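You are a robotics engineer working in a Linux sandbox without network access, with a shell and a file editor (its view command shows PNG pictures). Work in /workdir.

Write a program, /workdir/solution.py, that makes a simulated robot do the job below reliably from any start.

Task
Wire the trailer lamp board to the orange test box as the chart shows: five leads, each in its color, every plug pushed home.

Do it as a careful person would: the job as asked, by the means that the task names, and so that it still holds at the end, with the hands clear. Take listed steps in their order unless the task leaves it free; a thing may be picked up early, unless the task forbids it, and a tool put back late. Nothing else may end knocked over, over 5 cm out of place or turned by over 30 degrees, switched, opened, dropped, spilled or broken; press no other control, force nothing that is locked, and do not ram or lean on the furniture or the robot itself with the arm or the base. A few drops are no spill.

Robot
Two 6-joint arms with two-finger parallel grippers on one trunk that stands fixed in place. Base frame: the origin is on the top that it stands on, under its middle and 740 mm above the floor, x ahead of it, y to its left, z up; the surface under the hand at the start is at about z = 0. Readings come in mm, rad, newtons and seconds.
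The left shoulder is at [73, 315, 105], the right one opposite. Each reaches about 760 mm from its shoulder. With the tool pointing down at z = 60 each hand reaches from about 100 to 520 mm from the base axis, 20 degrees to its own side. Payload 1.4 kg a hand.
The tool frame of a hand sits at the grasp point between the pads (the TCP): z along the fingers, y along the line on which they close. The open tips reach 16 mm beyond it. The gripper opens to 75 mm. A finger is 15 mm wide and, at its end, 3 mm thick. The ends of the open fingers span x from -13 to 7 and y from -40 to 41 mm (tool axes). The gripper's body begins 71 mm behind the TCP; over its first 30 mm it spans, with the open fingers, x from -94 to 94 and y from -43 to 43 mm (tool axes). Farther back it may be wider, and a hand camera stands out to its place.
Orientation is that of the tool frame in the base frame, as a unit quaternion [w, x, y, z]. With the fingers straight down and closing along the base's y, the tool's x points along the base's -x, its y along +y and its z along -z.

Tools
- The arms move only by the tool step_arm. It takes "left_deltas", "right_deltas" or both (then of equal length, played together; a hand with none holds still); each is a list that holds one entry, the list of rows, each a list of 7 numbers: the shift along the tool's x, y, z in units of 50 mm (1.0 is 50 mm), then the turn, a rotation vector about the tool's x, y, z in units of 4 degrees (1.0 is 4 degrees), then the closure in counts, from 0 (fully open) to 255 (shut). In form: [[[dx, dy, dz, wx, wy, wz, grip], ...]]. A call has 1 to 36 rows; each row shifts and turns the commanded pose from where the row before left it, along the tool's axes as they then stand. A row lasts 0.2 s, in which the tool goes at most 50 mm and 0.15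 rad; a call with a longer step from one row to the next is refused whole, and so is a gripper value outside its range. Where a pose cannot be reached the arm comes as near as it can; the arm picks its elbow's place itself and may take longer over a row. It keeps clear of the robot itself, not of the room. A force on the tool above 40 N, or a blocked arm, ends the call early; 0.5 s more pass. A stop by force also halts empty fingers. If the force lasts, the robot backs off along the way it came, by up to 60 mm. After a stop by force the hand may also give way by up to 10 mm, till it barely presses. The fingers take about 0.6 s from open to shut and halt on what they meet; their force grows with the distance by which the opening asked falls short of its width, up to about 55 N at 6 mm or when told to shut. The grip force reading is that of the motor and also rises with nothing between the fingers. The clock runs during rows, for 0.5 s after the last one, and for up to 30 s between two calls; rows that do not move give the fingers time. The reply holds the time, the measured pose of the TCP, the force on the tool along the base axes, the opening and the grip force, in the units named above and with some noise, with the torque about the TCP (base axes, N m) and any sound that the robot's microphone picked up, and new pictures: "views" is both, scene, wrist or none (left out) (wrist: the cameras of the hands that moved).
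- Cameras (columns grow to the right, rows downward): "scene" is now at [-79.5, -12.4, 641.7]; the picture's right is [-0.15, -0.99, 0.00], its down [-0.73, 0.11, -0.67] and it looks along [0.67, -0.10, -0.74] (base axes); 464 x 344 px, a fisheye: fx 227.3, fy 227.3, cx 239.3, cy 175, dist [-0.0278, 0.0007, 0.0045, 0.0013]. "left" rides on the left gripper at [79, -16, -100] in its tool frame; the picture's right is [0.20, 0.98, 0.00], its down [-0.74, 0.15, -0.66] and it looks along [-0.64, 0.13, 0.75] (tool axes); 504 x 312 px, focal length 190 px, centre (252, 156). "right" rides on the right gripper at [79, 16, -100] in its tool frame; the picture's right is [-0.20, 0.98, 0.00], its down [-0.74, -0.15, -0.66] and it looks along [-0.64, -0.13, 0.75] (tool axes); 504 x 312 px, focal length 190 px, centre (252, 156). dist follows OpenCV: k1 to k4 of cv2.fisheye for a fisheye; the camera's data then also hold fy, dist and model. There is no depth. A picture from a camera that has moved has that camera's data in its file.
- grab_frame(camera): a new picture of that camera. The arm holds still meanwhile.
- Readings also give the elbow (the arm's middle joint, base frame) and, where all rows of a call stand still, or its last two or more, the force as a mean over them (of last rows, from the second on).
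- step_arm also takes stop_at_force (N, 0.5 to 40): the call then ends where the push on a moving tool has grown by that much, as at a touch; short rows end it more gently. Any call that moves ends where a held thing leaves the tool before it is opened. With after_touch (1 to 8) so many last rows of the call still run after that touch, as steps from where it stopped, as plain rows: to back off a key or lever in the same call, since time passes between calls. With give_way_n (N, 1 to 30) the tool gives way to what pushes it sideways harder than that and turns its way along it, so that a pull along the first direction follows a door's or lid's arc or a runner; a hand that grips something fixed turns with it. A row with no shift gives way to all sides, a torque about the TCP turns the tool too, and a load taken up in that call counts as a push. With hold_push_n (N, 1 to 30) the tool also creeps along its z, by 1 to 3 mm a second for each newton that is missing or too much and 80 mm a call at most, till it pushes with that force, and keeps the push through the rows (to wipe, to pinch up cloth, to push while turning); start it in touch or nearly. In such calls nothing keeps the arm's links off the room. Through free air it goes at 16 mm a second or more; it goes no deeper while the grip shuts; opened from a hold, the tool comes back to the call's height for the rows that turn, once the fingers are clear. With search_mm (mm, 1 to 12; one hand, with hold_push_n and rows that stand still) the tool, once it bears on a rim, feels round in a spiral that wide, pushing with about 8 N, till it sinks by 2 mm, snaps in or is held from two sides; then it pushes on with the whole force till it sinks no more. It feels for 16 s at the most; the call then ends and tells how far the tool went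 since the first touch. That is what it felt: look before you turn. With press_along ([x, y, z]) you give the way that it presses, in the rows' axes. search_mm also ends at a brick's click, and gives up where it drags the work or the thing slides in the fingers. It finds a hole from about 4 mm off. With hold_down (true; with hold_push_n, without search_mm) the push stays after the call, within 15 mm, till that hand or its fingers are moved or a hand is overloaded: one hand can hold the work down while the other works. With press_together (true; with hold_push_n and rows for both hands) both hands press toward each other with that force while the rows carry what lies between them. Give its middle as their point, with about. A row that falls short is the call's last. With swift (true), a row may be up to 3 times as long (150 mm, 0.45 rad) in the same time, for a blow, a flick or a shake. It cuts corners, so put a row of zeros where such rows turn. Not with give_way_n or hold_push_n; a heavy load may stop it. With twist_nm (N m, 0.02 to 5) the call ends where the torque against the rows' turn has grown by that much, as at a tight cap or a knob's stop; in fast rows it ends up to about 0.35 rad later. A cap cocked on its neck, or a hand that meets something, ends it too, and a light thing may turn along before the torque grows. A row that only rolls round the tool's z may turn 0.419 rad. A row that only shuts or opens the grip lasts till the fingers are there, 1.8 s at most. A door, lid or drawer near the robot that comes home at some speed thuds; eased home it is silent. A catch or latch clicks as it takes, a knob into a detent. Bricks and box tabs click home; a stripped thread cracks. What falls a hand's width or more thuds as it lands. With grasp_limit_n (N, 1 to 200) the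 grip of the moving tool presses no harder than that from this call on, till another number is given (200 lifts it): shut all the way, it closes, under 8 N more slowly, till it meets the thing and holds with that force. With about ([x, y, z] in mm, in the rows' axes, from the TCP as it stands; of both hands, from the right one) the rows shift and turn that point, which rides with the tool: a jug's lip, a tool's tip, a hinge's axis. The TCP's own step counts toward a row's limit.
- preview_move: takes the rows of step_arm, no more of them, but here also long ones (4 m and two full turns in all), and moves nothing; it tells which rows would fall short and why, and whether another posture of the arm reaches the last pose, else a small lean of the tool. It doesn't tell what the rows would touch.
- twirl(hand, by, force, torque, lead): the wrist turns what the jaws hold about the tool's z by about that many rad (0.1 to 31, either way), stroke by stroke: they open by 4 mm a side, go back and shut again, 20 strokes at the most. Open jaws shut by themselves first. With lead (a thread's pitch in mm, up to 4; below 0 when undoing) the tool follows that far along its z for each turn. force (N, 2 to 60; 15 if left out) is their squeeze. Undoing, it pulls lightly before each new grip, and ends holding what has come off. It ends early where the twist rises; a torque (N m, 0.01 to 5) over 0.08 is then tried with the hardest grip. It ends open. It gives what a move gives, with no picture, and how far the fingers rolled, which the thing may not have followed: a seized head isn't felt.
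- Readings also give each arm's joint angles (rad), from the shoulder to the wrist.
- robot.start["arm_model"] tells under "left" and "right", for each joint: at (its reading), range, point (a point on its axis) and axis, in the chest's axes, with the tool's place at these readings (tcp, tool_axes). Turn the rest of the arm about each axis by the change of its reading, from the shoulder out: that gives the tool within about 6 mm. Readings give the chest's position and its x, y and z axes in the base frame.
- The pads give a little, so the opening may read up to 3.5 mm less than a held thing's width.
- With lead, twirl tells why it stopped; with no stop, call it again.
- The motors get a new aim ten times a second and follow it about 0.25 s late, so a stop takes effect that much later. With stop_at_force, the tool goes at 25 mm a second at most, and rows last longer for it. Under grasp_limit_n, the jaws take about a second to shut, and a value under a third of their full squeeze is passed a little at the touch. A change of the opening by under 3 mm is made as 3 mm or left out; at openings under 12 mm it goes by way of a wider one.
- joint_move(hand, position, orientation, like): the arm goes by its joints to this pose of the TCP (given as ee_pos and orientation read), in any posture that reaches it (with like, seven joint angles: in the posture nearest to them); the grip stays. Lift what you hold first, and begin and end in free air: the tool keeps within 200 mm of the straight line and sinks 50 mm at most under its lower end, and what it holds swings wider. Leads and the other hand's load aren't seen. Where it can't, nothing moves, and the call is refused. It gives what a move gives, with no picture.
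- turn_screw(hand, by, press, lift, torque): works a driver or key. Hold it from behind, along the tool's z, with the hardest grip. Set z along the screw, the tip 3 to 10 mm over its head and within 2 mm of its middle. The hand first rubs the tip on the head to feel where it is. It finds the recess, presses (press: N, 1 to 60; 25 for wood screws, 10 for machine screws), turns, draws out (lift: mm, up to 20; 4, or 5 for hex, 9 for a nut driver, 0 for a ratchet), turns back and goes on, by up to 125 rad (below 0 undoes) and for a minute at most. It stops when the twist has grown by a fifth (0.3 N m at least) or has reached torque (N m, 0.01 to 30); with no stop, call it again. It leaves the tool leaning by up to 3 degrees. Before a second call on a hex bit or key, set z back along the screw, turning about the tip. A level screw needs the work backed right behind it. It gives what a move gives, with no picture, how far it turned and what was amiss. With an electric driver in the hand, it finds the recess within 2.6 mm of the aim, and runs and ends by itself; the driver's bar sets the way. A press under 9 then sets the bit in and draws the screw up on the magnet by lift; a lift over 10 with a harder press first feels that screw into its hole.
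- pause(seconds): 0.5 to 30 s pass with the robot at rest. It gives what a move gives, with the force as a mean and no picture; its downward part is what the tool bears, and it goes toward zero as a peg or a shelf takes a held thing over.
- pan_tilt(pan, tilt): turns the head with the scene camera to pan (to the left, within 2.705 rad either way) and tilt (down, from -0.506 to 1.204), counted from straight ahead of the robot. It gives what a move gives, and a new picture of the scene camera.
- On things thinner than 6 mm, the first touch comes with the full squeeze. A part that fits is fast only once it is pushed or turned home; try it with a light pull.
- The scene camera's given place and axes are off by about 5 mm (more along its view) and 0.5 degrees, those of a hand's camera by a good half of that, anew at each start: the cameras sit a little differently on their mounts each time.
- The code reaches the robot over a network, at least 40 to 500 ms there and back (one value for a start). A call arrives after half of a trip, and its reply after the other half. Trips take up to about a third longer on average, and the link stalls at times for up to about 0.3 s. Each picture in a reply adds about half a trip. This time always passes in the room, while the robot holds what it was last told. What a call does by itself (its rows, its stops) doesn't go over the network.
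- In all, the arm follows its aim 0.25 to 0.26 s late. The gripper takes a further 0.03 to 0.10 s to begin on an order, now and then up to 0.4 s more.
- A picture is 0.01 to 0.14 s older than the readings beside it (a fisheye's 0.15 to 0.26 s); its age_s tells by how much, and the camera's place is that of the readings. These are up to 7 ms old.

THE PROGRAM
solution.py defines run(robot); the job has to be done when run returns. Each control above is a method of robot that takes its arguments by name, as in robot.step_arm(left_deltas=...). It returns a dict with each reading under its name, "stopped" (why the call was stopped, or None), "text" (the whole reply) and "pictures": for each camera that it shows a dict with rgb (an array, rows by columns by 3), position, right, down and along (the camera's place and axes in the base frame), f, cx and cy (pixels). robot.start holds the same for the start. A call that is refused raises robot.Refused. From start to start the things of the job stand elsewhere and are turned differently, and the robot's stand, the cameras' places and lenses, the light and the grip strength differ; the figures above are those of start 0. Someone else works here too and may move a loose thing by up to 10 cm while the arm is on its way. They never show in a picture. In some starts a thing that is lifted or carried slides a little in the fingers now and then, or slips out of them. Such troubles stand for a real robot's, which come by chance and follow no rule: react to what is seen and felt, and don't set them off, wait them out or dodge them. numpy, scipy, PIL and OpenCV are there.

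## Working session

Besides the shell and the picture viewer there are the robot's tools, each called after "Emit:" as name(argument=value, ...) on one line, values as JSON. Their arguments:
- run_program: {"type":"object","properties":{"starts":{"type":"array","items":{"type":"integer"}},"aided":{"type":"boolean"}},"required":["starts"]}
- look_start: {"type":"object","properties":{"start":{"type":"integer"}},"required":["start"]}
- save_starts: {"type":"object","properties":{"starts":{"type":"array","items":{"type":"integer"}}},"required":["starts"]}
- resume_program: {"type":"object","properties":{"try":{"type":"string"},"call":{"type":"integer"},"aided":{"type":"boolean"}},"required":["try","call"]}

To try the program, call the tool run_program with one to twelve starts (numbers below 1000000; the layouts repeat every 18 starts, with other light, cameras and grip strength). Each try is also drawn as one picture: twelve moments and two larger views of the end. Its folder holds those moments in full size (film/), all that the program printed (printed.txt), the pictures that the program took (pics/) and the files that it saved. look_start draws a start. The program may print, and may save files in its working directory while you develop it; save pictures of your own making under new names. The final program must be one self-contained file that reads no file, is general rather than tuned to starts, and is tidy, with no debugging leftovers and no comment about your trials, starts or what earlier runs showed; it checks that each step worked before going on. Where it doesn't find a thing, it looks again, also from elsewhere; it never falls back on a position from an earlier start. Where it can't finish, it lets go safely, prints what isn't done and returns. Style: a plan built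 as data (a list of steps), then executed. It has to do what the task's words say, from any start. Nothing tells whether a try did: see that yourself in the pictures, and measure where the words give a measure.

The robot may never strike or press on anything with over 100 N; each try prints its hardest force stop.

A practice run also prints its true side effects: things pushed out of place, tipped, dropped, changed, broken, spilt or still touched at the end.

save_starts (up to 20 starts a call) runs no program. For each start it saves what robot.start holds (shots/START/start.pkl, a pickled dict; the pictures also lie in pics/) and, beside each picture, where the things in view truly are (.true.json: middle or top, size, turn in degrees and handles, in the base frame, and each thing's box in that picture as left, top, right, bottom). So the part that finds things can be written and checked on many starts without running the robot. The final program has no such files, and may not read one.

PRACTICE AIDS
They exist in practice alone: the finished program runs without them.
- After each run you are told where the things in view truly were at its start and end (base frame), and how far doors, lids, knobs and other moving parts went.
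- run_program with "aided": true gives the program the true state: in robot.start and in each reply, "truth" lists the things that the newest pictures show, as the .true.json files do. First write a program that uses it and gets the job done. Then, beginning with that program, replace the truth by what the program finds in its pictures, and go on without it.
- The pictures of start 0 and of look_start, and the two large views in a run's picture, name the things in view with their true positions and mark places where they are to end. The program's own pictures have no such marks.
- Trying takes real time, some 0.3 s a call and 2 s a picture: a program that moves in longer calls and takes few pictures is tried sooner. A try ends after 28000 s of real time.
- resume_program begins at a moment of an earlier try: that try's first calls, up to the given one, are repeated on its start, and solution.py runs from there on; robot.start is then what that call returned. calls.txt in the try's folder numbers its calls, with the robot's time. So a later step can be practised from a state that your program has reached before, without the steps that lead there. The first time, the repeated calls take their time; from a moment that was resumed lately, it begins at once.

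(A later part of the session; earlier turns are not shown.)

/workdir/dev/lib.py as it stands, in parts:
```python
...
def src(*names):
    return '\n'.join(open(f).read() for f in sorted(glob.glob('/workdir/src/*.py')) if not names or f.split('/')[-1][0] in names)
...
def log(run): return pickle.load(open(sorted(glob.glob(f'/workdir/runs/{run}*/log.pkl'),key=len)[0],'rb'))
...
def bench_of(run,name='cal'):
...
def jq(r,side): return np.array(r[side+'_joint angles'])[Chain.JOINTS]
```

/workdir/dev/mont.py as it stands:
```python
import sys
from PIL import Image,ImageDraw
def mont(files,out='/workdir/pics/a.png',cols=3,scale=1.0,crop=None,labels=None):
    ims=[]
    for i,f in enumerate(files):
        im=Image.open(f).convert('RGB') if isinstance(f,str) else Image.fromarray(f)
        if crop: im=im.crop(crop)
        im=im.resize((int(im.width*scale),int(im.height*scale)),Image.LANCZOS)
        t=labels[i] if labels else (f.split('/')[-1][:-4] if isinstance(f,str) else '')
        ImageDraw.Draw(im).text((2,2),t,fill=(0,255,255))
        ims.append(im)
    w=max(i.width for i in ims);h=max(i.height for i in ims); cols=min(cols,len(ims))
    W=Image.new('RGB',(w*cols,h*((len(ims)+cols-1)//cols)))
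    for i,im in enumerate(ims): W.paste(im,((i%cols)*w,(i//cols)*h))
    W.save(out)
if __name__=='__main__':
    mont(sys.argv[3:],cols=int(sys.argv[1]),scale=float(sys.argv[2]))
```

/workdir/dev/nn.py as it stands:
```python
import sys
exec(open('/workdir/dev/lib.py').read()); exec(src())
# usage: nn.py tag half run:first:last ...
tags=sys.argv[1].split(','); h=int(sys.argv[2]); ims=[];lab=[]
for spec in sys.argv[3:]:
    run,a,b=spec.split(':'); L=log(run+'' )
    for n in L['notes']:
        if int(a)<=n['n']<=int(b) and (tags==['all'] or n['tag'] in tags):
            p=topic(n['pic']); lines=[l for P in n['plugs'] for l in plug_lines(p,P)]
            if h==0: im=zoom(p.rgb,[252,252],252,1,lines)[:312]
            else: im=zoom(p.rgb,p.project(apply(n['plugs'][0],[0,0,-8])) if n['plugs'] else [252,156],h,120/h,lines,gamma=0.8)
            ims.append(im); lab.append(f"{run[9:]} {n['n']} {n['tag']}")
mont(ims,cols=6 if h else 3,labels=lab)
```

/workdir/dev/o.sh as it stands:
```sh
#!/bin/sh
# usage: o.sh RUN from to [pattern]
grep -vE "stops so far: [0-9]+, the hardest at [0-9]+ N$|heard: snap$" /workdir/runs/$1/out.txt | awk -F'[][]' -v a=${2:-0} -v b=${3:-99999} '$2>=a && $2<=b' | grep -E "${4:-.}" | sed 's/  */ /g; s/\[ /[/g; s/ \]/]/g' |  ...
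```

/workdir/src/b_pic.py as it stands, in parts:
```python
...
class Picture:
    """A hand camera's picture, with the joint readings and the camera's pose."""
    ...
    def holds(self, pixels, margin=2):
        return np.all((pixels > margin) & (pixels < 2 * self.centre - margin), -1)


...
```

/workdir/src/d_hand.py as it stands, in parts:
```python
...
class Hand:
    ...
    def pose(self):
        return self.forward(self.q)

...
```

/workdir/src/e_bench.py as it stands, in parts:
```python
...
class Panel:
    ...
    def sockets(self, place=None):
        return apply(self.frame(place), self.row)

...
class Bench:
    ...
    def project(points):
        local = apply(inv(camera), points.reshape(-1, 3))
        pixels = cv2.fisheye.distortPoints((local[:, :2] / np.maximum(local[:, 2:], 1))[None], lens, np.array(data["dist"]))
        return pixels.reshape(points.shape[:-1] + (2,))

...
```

View /workdir/pics/a.png

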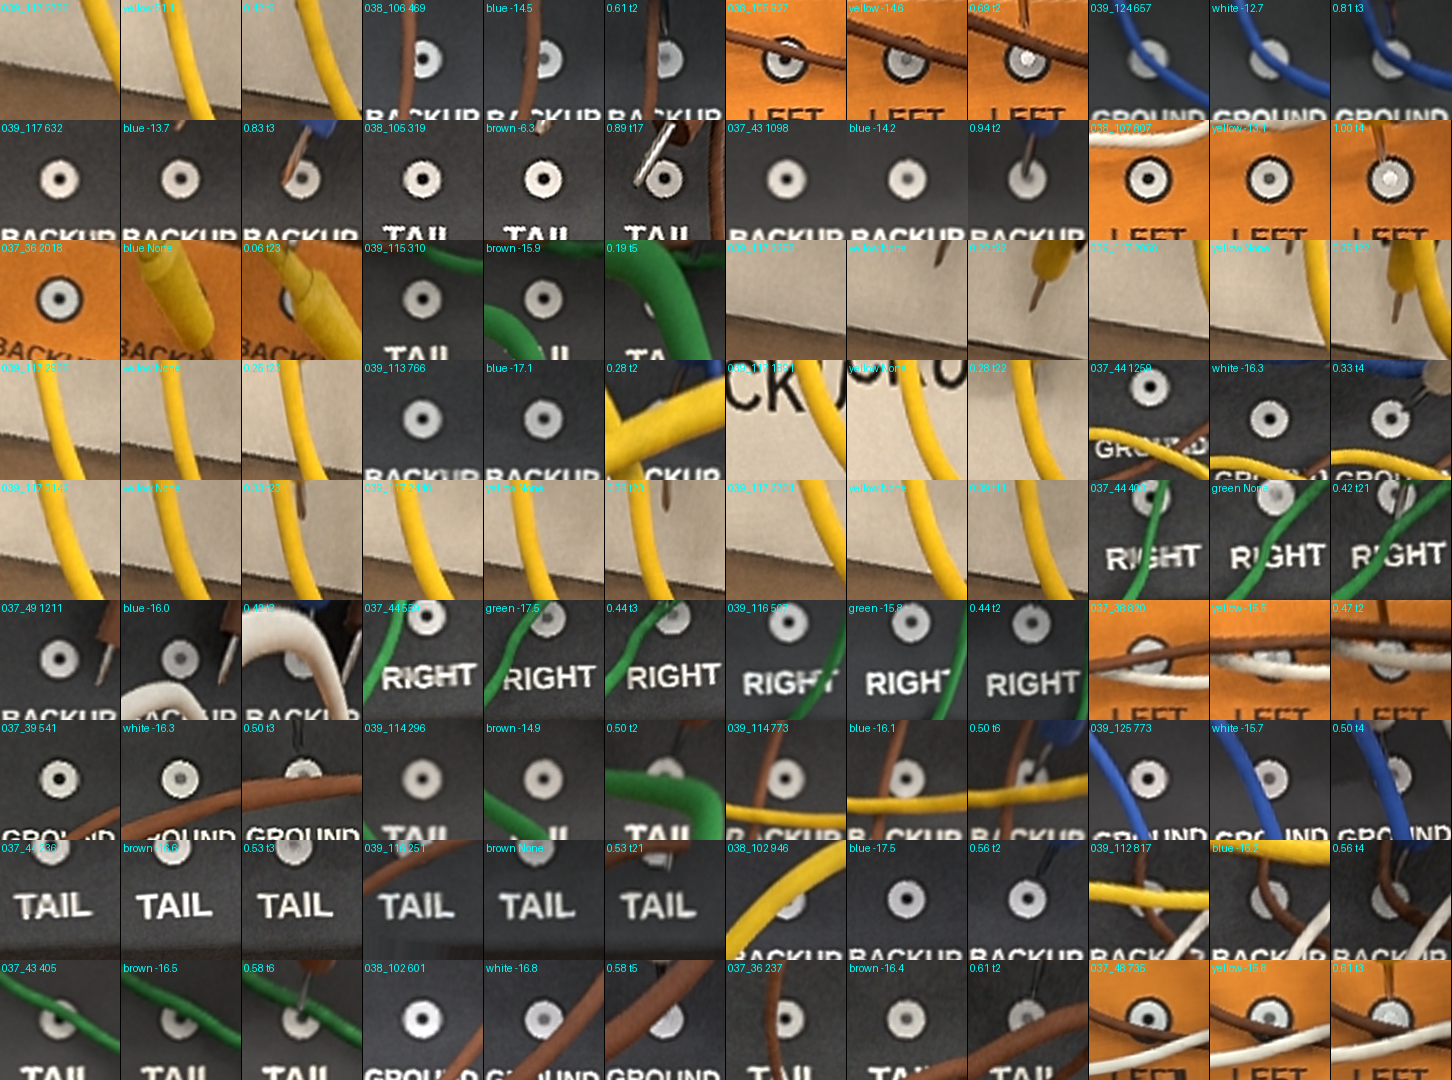

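```bash
cd /workdir; grep -H CHANGES runs/03[6-9]_*/out.txt | sed 's/array//g; s/  */ /g' | cut -c1-190 | head -50; dev/o.sh 039_start116 245 290; dev/o.sh 039_start116 340 410 'STEP|TROUBLE|socket|eased|hold'; dev/o.sh 038_start107 807 850; grep -h rings runs/039_start116/out.txt runs/037_start44/out.txt
```

```text
runs/037_start36/out.txt:[522] CHANGES ['test box', 'brown'] [([248.4, 17.6, -13.6]), ([350.4, 40.5, 1. ])]
runs/037_start36/out.txt:[531] CHANGES ['brown'] [([248.4, 17.6, -13.6]), ([350.4, 40.5, 1. ])]
runs/037_start36/out.txt:[1772] CHANGES ['yellow'] [([248.4, 17.6, -13.6]), ([350.4, 40.5, 1. ])]
runs/037_start36/out.txt:[2437] CHANGES ['green'] [([248.4, 17.6, -13.6]), ([350.4, 40.5, 1. ])]
runs/037_start49/out.txt:[467] CHANGES ['test box'] [([295.3, 88.9, -5.9]), ([391.7, 88.9, 0.1])]
runs/037_start49/out.txt:[476] CHANGES ['brown'] [([295.3, 88.9, -5.9]), ([391.7, 88.9, 0.1])]
runs/038_start106/out.txt:[904] CHANGES ['white'] [([278.8, 244.7, 0.5]), ([388.7, 245.7, 0.5])]
runs/039_start117/out.txt:[1772] CHANGES ['lamp board'] [([289.6, 141.8, 0. ]), ([509.6, 68.3, 18.6])]
runs/039_start117/out.txt:[1782] CHANGES ['lamp board'] [([289.6, 141.8, 0. ]), ([568.5, 94.4, -0.9])]
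runs/039_start117/out.txt:[3363] CHANGES ['lamp board'] [([289.6, 141.8, 0. ]), ([562.7, 212.8, 0.6])]
runs/039_start119/out.txt:[865] CHANGES ['test box'] [([307. , 128.8, 4.4]), ([393.2, 95.9, -0.4])]
[245] settle [1.4 0.8] 
[246] closed 11.8
[249] hold left score 0.62 off [-0.4 0.2 0.1] angle [25.2 24.8] 11.8
[251] STEP brown ('back', None, 1) insert 673
[251] insertion cost 3.9 turn -20.0 outward -35.0 100
[254] socket [-9.7 -4.] 0.56 0
[256] socket [-1. -0.4] 0.53 0
[258] socket [-0.2 -0.4] 0.56 0
[261] settle [5.6 1.4 1.] 
[263] sunk 1.5 aside [0. 5.] miss [1.7 -4.6] 0.53 [1.3 -2.4 8.1]
[269] settle [6.6 2.1 1.7 1.3 1.8 1.1] 
[271] sunk 2.3 aside [0. 0.] miss [-1.2 0.6] 0.56 [0.8 -0.2 13.3]
[273] settle [1.5 1.1] 
[275] sunk 2.8 aside [0. 0.] miss [3. -0.2] 0.58 [-0.3 0.4 14.2]
[279] settle [1.7 2.9 3.2 0.8] 
[281] sunk 2.7 aside [0. 0.] miss [-0.6 -0.2] 0.58 [-0.1 0. 12.1]
[283] settle [1.3 0.5] 
[285] sunk 2.5 aside [0. 0.2] miss [1.8 -1.4] 0.53 [-1.5 1.3 11.5]
[287] settle [2.9 1.] 
[289] sunk 2.7 aside [1.5 0.1] miss [-4.7 0.4] 0.53 [-2.5 0.6 11.1]
[290] settle [1.2] 
[371] TROUBLE the brown plug doesn't go home in the lamp board 
[374] STEP brown ('back', None, 1) review_hold 875
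[376] hold left score 0.61 off [-0.4 0.1 0.2] angle [24.8 24.4] 11.8
[376] STEP brown ('back', None, 1) insert 884
[379] socket [11.5 -0.9] 1.0 1
[381] socket [0.2 -0.2] 1.0 0
[383] socket [-0.1 -0.3] 1.0 0
[403] eased [-0.2 0.4 -16.]
[408] STEP green (None, None, 0) take_lead 947
[807] STEP yellow ('back', 'pin', 0) insert 2394
[807] insertion cost 1.8 turn 0.0 outward -37.0 100
[807] waiting -1.1 [408. -205. 155.] [154. 241.]
[809] waiting -2.7 [421. -108. 146.] [155. 239. 240.]
[812] socket [1.4 1.5] 1.0 1
[814] socket [-0.4 -0.7] 1.0 0
[816] socket [-0.3 -0.6] 1.0 0
[820] settle [4.8 4.8 1.5 1.1] 
[822] sunk 1.0 aside [0. 5.] miss [0.3 -4.5] 0.97 [-0.3 -2.4 8.8]
[825] settle [4.2 1.2 0.9] 
[827] sunk 2.7 aside [0. 0.] miss [2.5 -0.9] 0.92 [-1.5 1.2 12.]
[831] settle [2. 1.7 2.4 1.] 
[833] sunk 2.5 aside [0. -0.] miss [1.4 -1.7] 0.94 [0.2 -0.6 9.8]
[834] settle [0.8] 
[836] sunk 5.8 aside [0. -0.2] miss [3.5 0.7] 0.97 [0.8 -1.5 5.1]
[837] pushed 8 [0. 0.] False [-0.5 0.2 -12.8] [-0.7 1.4 15.1]
[838] pushed 14 [0. 0.] True [-2.4 0.6 -19.3] [-4.5 0.2 20.7]
[840] eased [1.1 1. -13.1]
[843] truth []
[845] STEP yellow (None, 'pin', 1) hand_over 2525
[845] meet -90 cost [0.5 0.5 0.6 1.3] [222. -39. 180.] roll 109.0 pin [0.6 -0.3 -0.7] giver [-0.2 0.8 -0.5] taker [0.2 -0.3 -0.9]
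[52] rings [10, 10, 8, 10, 10, 10, 10, 4, 7, 7, 10, 10, 9, 8, 8, 9, 9, 7, 6, 6] miss 0.35 2.5 box [279.2 142.1  -0.1] board [389.1 141.9  -0.1] table [array([ 18., -25.], dtype=float32), array([ 26., -36.], dtype=float32)]
[51] rings [10, 10, 9, 10, 10, 9, 10, 10, 5, 7, 10, 7, 9, 10, 10, 10, 8, 7, 6, 6] miss 0.33 1.8 box [278.9 142.5  -0.1] board [388.9 142.3  -0.1] table [array([ 20., -27.], dtype=float32), array([ 20., -30.], dtype=float32)]
```

```bash
cd /workdir; python dev/nn.py touch,after 40 038_start107:834:846 038_start106:480:510 038_start105:940:975 037_start43:1108:1130 037_start38:835:860 039_start112:835:855; python - <<'E'
exec(open('/workdir/dev/lib.py').read()); exec(src())
for run,a,b in [('038_start107',834,843),('039_start124',629,637),('038_start106',485,500)]:
  L=log(run)
  for n in range(a,b):
    r=L['log'][n]; print(n+1,r['call'],np.array(r['left_ee_pos']),np.array(r['left_ft_force']),r['left_opening'],[l for l in r['text'].split('\n') if 'heard' in l])
E
```

```text
835 step_arm [277.7 130.8  88.2] [ 1.3 -0.6  4.6] 11.8 []
836 step_arm [277.7 130.8  88.2] [ 0.8 -1.5  5.1] 11.8 []
837 step_arm [276.1 131.7  80.6] [-0.7  1.4 15.1] 11.8 []
838 step_arm [275.8 132.   74.7] [-4.5  0.2 20.7] 11.8 ['heard: snap']
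839 step_arm [276.3 132.5  77.1] [-2.8  0.3 20.8] 11.8 []
840 step_arm [278.6 133.   81. ] [-0.9 -1.7  3.1] 11.8 []
841 step_arm [278.2 132.4  81.3] [-0.6  0.7 -0.2] 27.8 []
842 step_arm [265.  132.1 107.4] [ 0.8 -0.2 -3.1] 27.8 []
843 step_arm [264.8 132.2 107.5] [ 0.4  1.1 -1.6] 27.8 []
630 step_arm [281.3 345.8  84.3] [-0.4 -1.6  6.3] 11.5 []
631 step_arm [281.3 345.8  84.2] [ 0.3 -0.7  6.8] 11.5 []
632 step_arm [280.5 345.8  78.2] [-0.2  0.6 13.5] 11.5 []
633 step_arm [279.3 345.7  70.7] [-3.2 -0.4 21.6] 11.5 ['heard: snap']
634 step_arm [279.5 345.5  72.7] [-1.3  1.6 16.6] 11.5 []
635 step_arm [281.2 344.9  74.9] [ 0.1  0.4 -0.9] 11.5 []
636 step_arm [276.3 344.1  74.2] [ 0.  -0.1  0.7] 27.5 []
637 step_arm [267.7 354.9 100.5] [ 0.2 -1.7 -2.7] 27.5 []
486 step_arm [391.3 309.8  71.1] [-0.2  0.8  6.8] 11.7 []
487 step_arm [389.9 309.4  68.3] [-0.4  0.6 15.2] 11.7 []
488 step_arm [389.2 310.   61.3] [-5.  -0.2 22.5] 11.7 []
489 step_arm [390.4 309.8  60.9] [-4.5  1.7 22.9] 11.7 []
490 step_arm [386.2 311.5  61.4] [-2.6  0.  24.5] 11.7 []
491 step_arm [388.7 307.8  60.8] [-4.9  0.4 24. ] 11.7 []
492 step_arm [389.4 313.2  61.6] [-5.3 -1.4 24. ] 11.7 []
493 step_arm [386.9 310.1  58.7] [-3.1  2.1 32.6] 11.7 []
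494 step_arm [387.7 309.8  57.2] [-7.4  0.6 29.3] 11.7 []
495 step_arm [385.5 311.6  59.2] [-3.7  0.  32.8] 11.7 []
496 step_arm [385.8 308.2  57.4] [-7.   0.8 31.1] 11.7 []
497 step_arm [386.8 312.8  58.2] [-7.4 -0.9 30.4] 11.7 []
498 step_arm [388.3 310.2  56.9] [-5.9  0.4 29.4] 11.7 []
499 step_arm [385.3 311.6  59. ] [-6.6 -0.7 31.4] 11.7 []
500 step_arm [385.9 306.8  56.1] [-8.2  2.5 31. ] 11.9 []
```

View /workdir/pics/a.png

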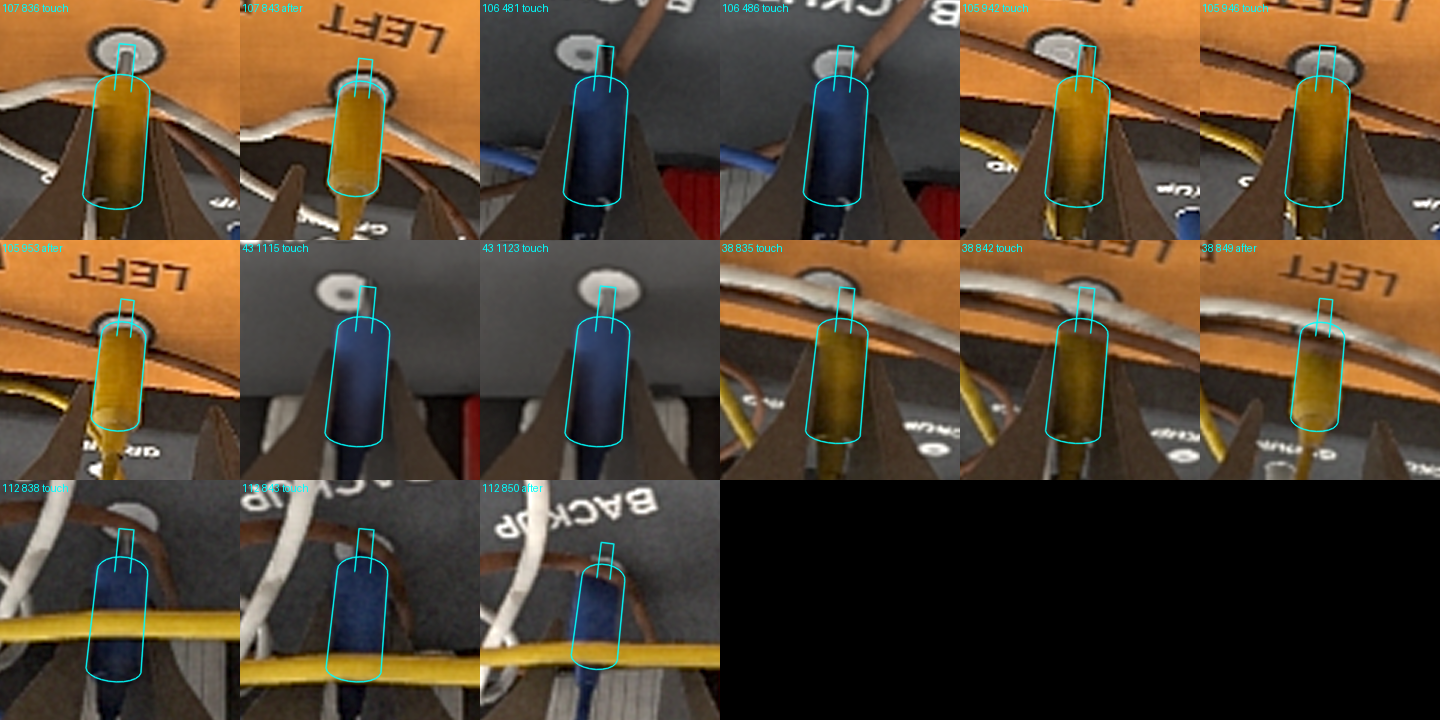

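```bash
cd /workdir; dev/o.sh 039_start119 735 870 'STEP|TROUBLE|pick|eased|robot|laying|found|covered|waiting|CHANGES'; cat > dev/tr.py <<'E'
exec(open('/workdir/dev/lib.py').read()); exec(src())
# usage: tr.py RUN first last : wrist pictures with expected sockets
run=sys.argv[1]; a,z=int(sys.argv[2]),int(sys.argv[3]); L=log(run); b=bench_of(run,'cal'); ims=[];lab=[]
for n in range(a,z):
    r=L['log'][n]
    for h in b.hands:
        if h.side in (r.get('pictures') or {}):
            h.q=jq(r,h.side); p=Picture(r['pictures'][h.side],h.pose@h.mount); im=p.rgb.copy()
            u=p.project(b.box.sockets())
            if p.holds(u).sum()<1: continue
            for panel in b.panels:
                for u in p.project(panel.sockets()): cv2.circle(im,tuple(map(int,np.clip(u,-999,999))),7,(0,255,255),1)
            ims.append(im); lab.append(f'{n+1} {h.side}')
k=max(1,len(ims)//12+ (len(ims)%12>0)); mont(ims[::k],cols=3,labels=lab[::k])
E
python dev/tr.py 039_start119 755 868
```

```text
[760] eased [0.5 -0.2 -16.4]
[765] STEP blue (None, None, 0) take_lead 2031
[767] found blue views 1 costs [5.6 6.2]
[767] pick blue left sleeve [373.9 411.5 6.5] [-1. -0.] angle 90.0 tilt 0.0
[784] STEP blue ('sleeve', None, 0) take_other_end 2074
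[785] laying 10.7 [323. -254.] 127.0 [151. -23. 123.] 113.0
[792] found blue views 1 costs [3.9]
[792] pick blue right pin [334.1 -268.8 6.5] [0.6 -0.8] angle -90.0 tilt 0.0
[806] STEP blue ('sleeve', 'pin', 0) drop_left 2101
[812] STEP blue (None, 'pin', 0) hand_over 2153
[827] STEP blue ('back', None, 0) take_other_end 2186
[829] laying 9.7 [355. -277.] 80.0 [398. -47. 149.] 104.0
[835] found blue views 1 costs [4.7]
[835] pick blue right pin [426.2 -210.1 6.5] [-0.4 -0.9] angle -115.0 tilt -4.0
[838] TROUBLE the right hand can't reach its goal 
[845] STEP blue ('back', None, 0) take_other_end 2243
[846] laying 13.3 [384. -277.] 93.0 [372. -51. 162.] 103.0
[852] found blue views 1 costs [6.1]
[852] pick blue right pin [412. -228.5 6.5] [-0.5 -0.9] angle -120.0 tilt -8.0
[862] STEP blue ('back', 'pin', 0) insert 2284
[862] waiting -2.6 [340. -276. 144.] [198. 237. 226.]
[865] CHANGES ['test box'] [array([307. , 128.8, 4.4]), array([393.2, 95.9, -0.4])]
[866] TROUBLE things on the bench have changed 
[868] STEP blue ('back', 'pin', 0) insert 2329
[868] waiting -3.6 [288. -234. 165.] [186. 225. 222.]
```

View /workdir/pics/a.png

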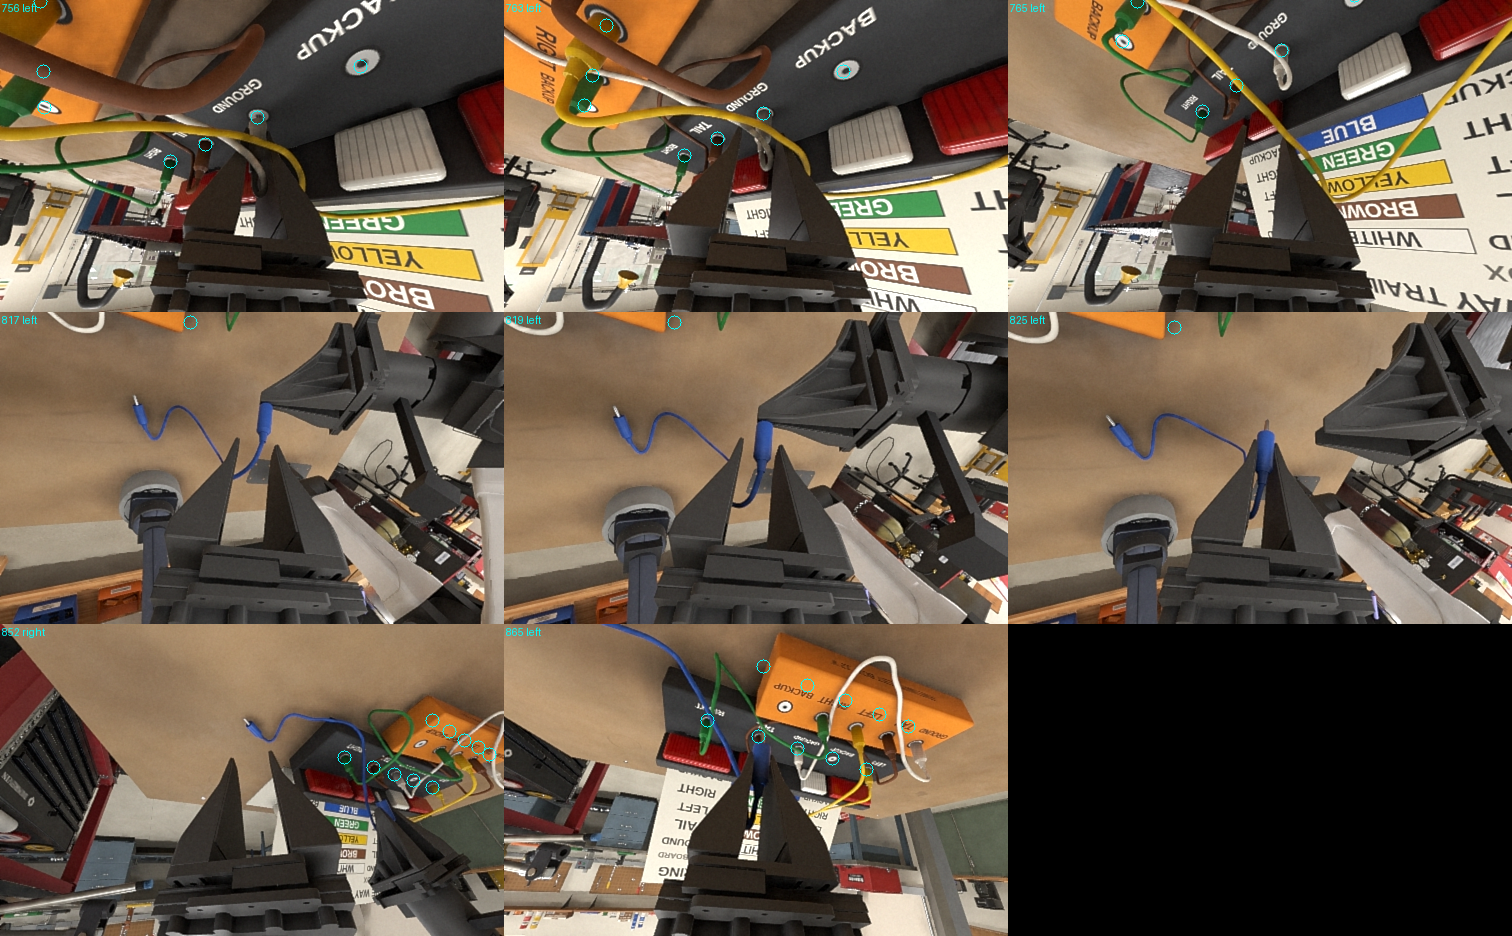

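```bash
cd /workdir; cat > dev/wp.py <<'E'
exec(open('/workdir/dev/lib.py').read())
# usage: wp.py cols scale RUN:first:last[:side] ...
ims=[];lab=[]
for spec in sys.argv[3:]:
    run,a,z,*side=spec.split(':'); L=log(run)
    for n in range(int(a)-1,min(int(z),len(L['log']))):
        for s,p in (L['log'][n].get('pictures') or {}).items():
            if not side or s in side: ims.append((255*(p['rgb']/255.)**0.75).astype(np.uint8)); lab.append(f'{run[9:]} {n+1} {s}')
mont(ims,cols=int(sys.argv[1]),labels=lab,scale=float(sys.argv[2])); print(len(ims))
E
dev/o.sh 039_start119 715 770 'STEP|TROUBLE|insertion|socket|sunk'; python dev/wp.py 3 1.1 039_start119:728:768
```

```text
[715] STEP white (None, 'pin', 1) hand_over 1906
[731] STEP white ('back', None, 1) insert 1945
[731] insertion cost 5.0 turn -55.0 outward -31.0 100
[734] socket [0.7 0.6] 1.0 1
[736] socket [0.4 -0.8] 1.0 0
[738] socket [-0.4 0.4] 1.0 0
[745] sunk 2.8 aside [0. 5.] miss [2.2 -5.1] 0.89 [0.5 -0.6 12.9]
[751] sunk 2.4 aside [0. 0.] miss [1.6 2.3] 0.92 [2.8 -0.5 8.7]
[756] sunk 10.3 aside [0. 0.] miss [9.5 1.6] 0.72 [-1.4 0.1 8.9]
[765] STEP blue (None, None, 0) take_lead 2031
10
```

View /workdir/pics/a.png

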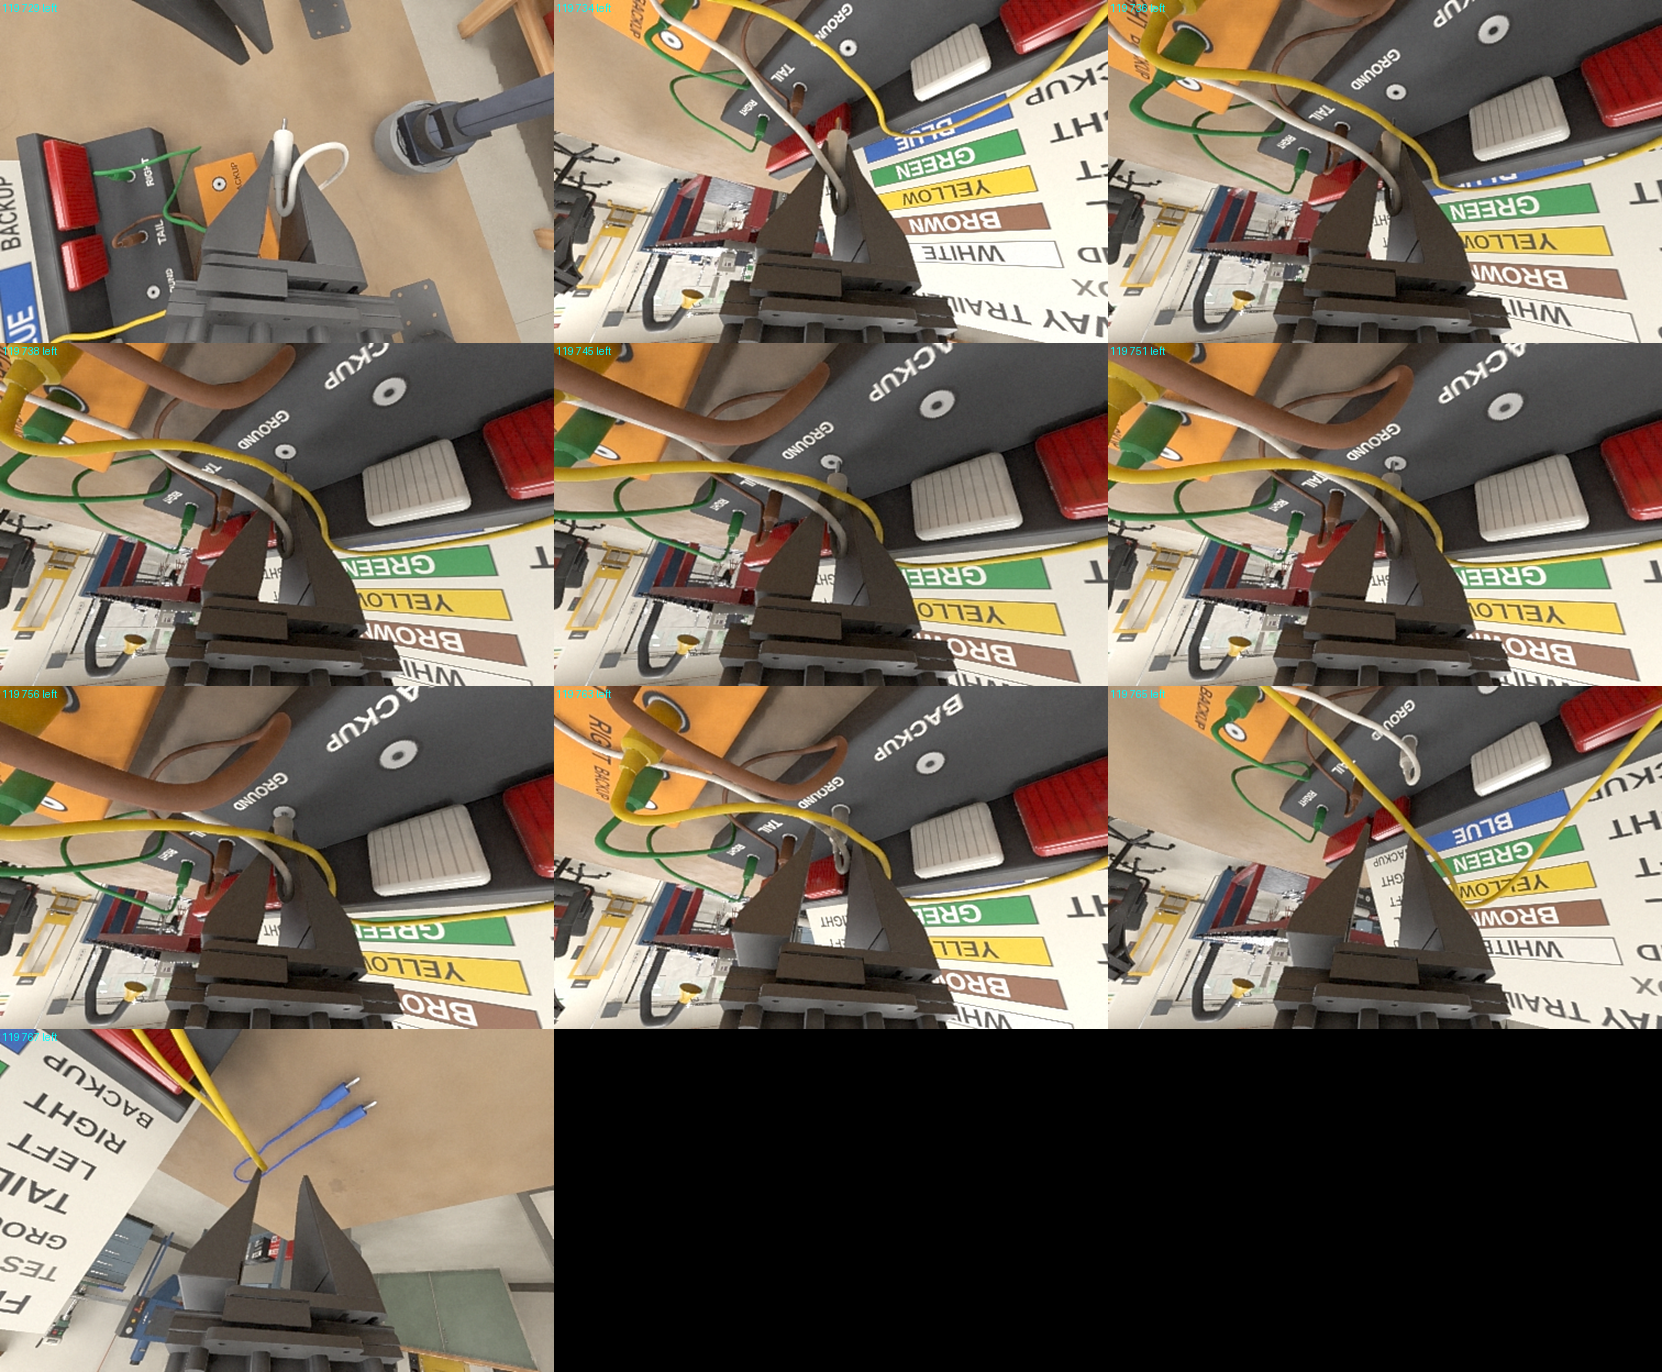

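```bash
cd /workdir; dev/o.sh 037_start49 330 480 'STEP|TROUBLE|robot|CHANGES'; dev/o.sh 037_start36 400 535 'STEP|TROUBLE|robot|CHANGES'; python dev/tr.py 037_start49 300 468; cp pics/a.png pics/b.png;  python dev/tr.py 037_start36 330 523
```

```text
[367] robot: step_arm heard: pop
[375] STEP green (None, None, 0) take_lead 866
[397] STEP green ('sleeve', None, 0) take_other_end 918
[421] STEP green ('sleeve', 'pin', 0) drop_left 946
[427] STEP green (None, 'pin', 0) hand_over 997
[442] STEP green ('back', None, 0) take_other_end 1022
[463] STEP green ('back', 'pin', 0) insert 1058
[467] CHANGES ['test box'] [array([295.3, 88.9, -5.9]), array([391.7, 88.9, 0.1])]
[468] TROUBLE things on the bench have changed 
[470] STEP green ('back', 'pin', 0) insert 1100
[476] CHANGES ['brown'] [array([295.3, 88.9, -5.9]), array([391.7, 88.9, 0.1])]
[477] TROUBLE things on the bench have changed 
[479] STEP green ('back', 'pin', 0) drop_left 1113
[413] robot: step_arm heard: pop, pop
[422] STEP green (None, None, 0) take_lead 1149
[441] robot: step_arm heard: thud
[449] STEP green ('sleeve', None, 0) take_other_end 1209
[472] STEP green ('sleeve', 'pin', 0) drop_left 1238
[478] STEP green (None, 'pin', 0) hand_over 1285
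[496] STEP green ('back', None, 0) take_other_end 1320
[518] STEP green ('back', 'pin', 0) insert 1363
[522] CHANGES ['test box', 'brown'] [array([248.4, 17.6, -13.6]), array([350.4, 40.5, 1.])]
[523] TROUBLE things on the bench have changed 
[525] STEP green ('back', 'pin', 0) insert 1408
[531] CHANGES ['brown'] [array([248.4, 17.6, -13.6]), array([350.4, 40.5, 1.])]
[532] TROUBLE things on the bench have changed 
[534] STEP green ('back', 'pin', 0) drop_left 1424
```

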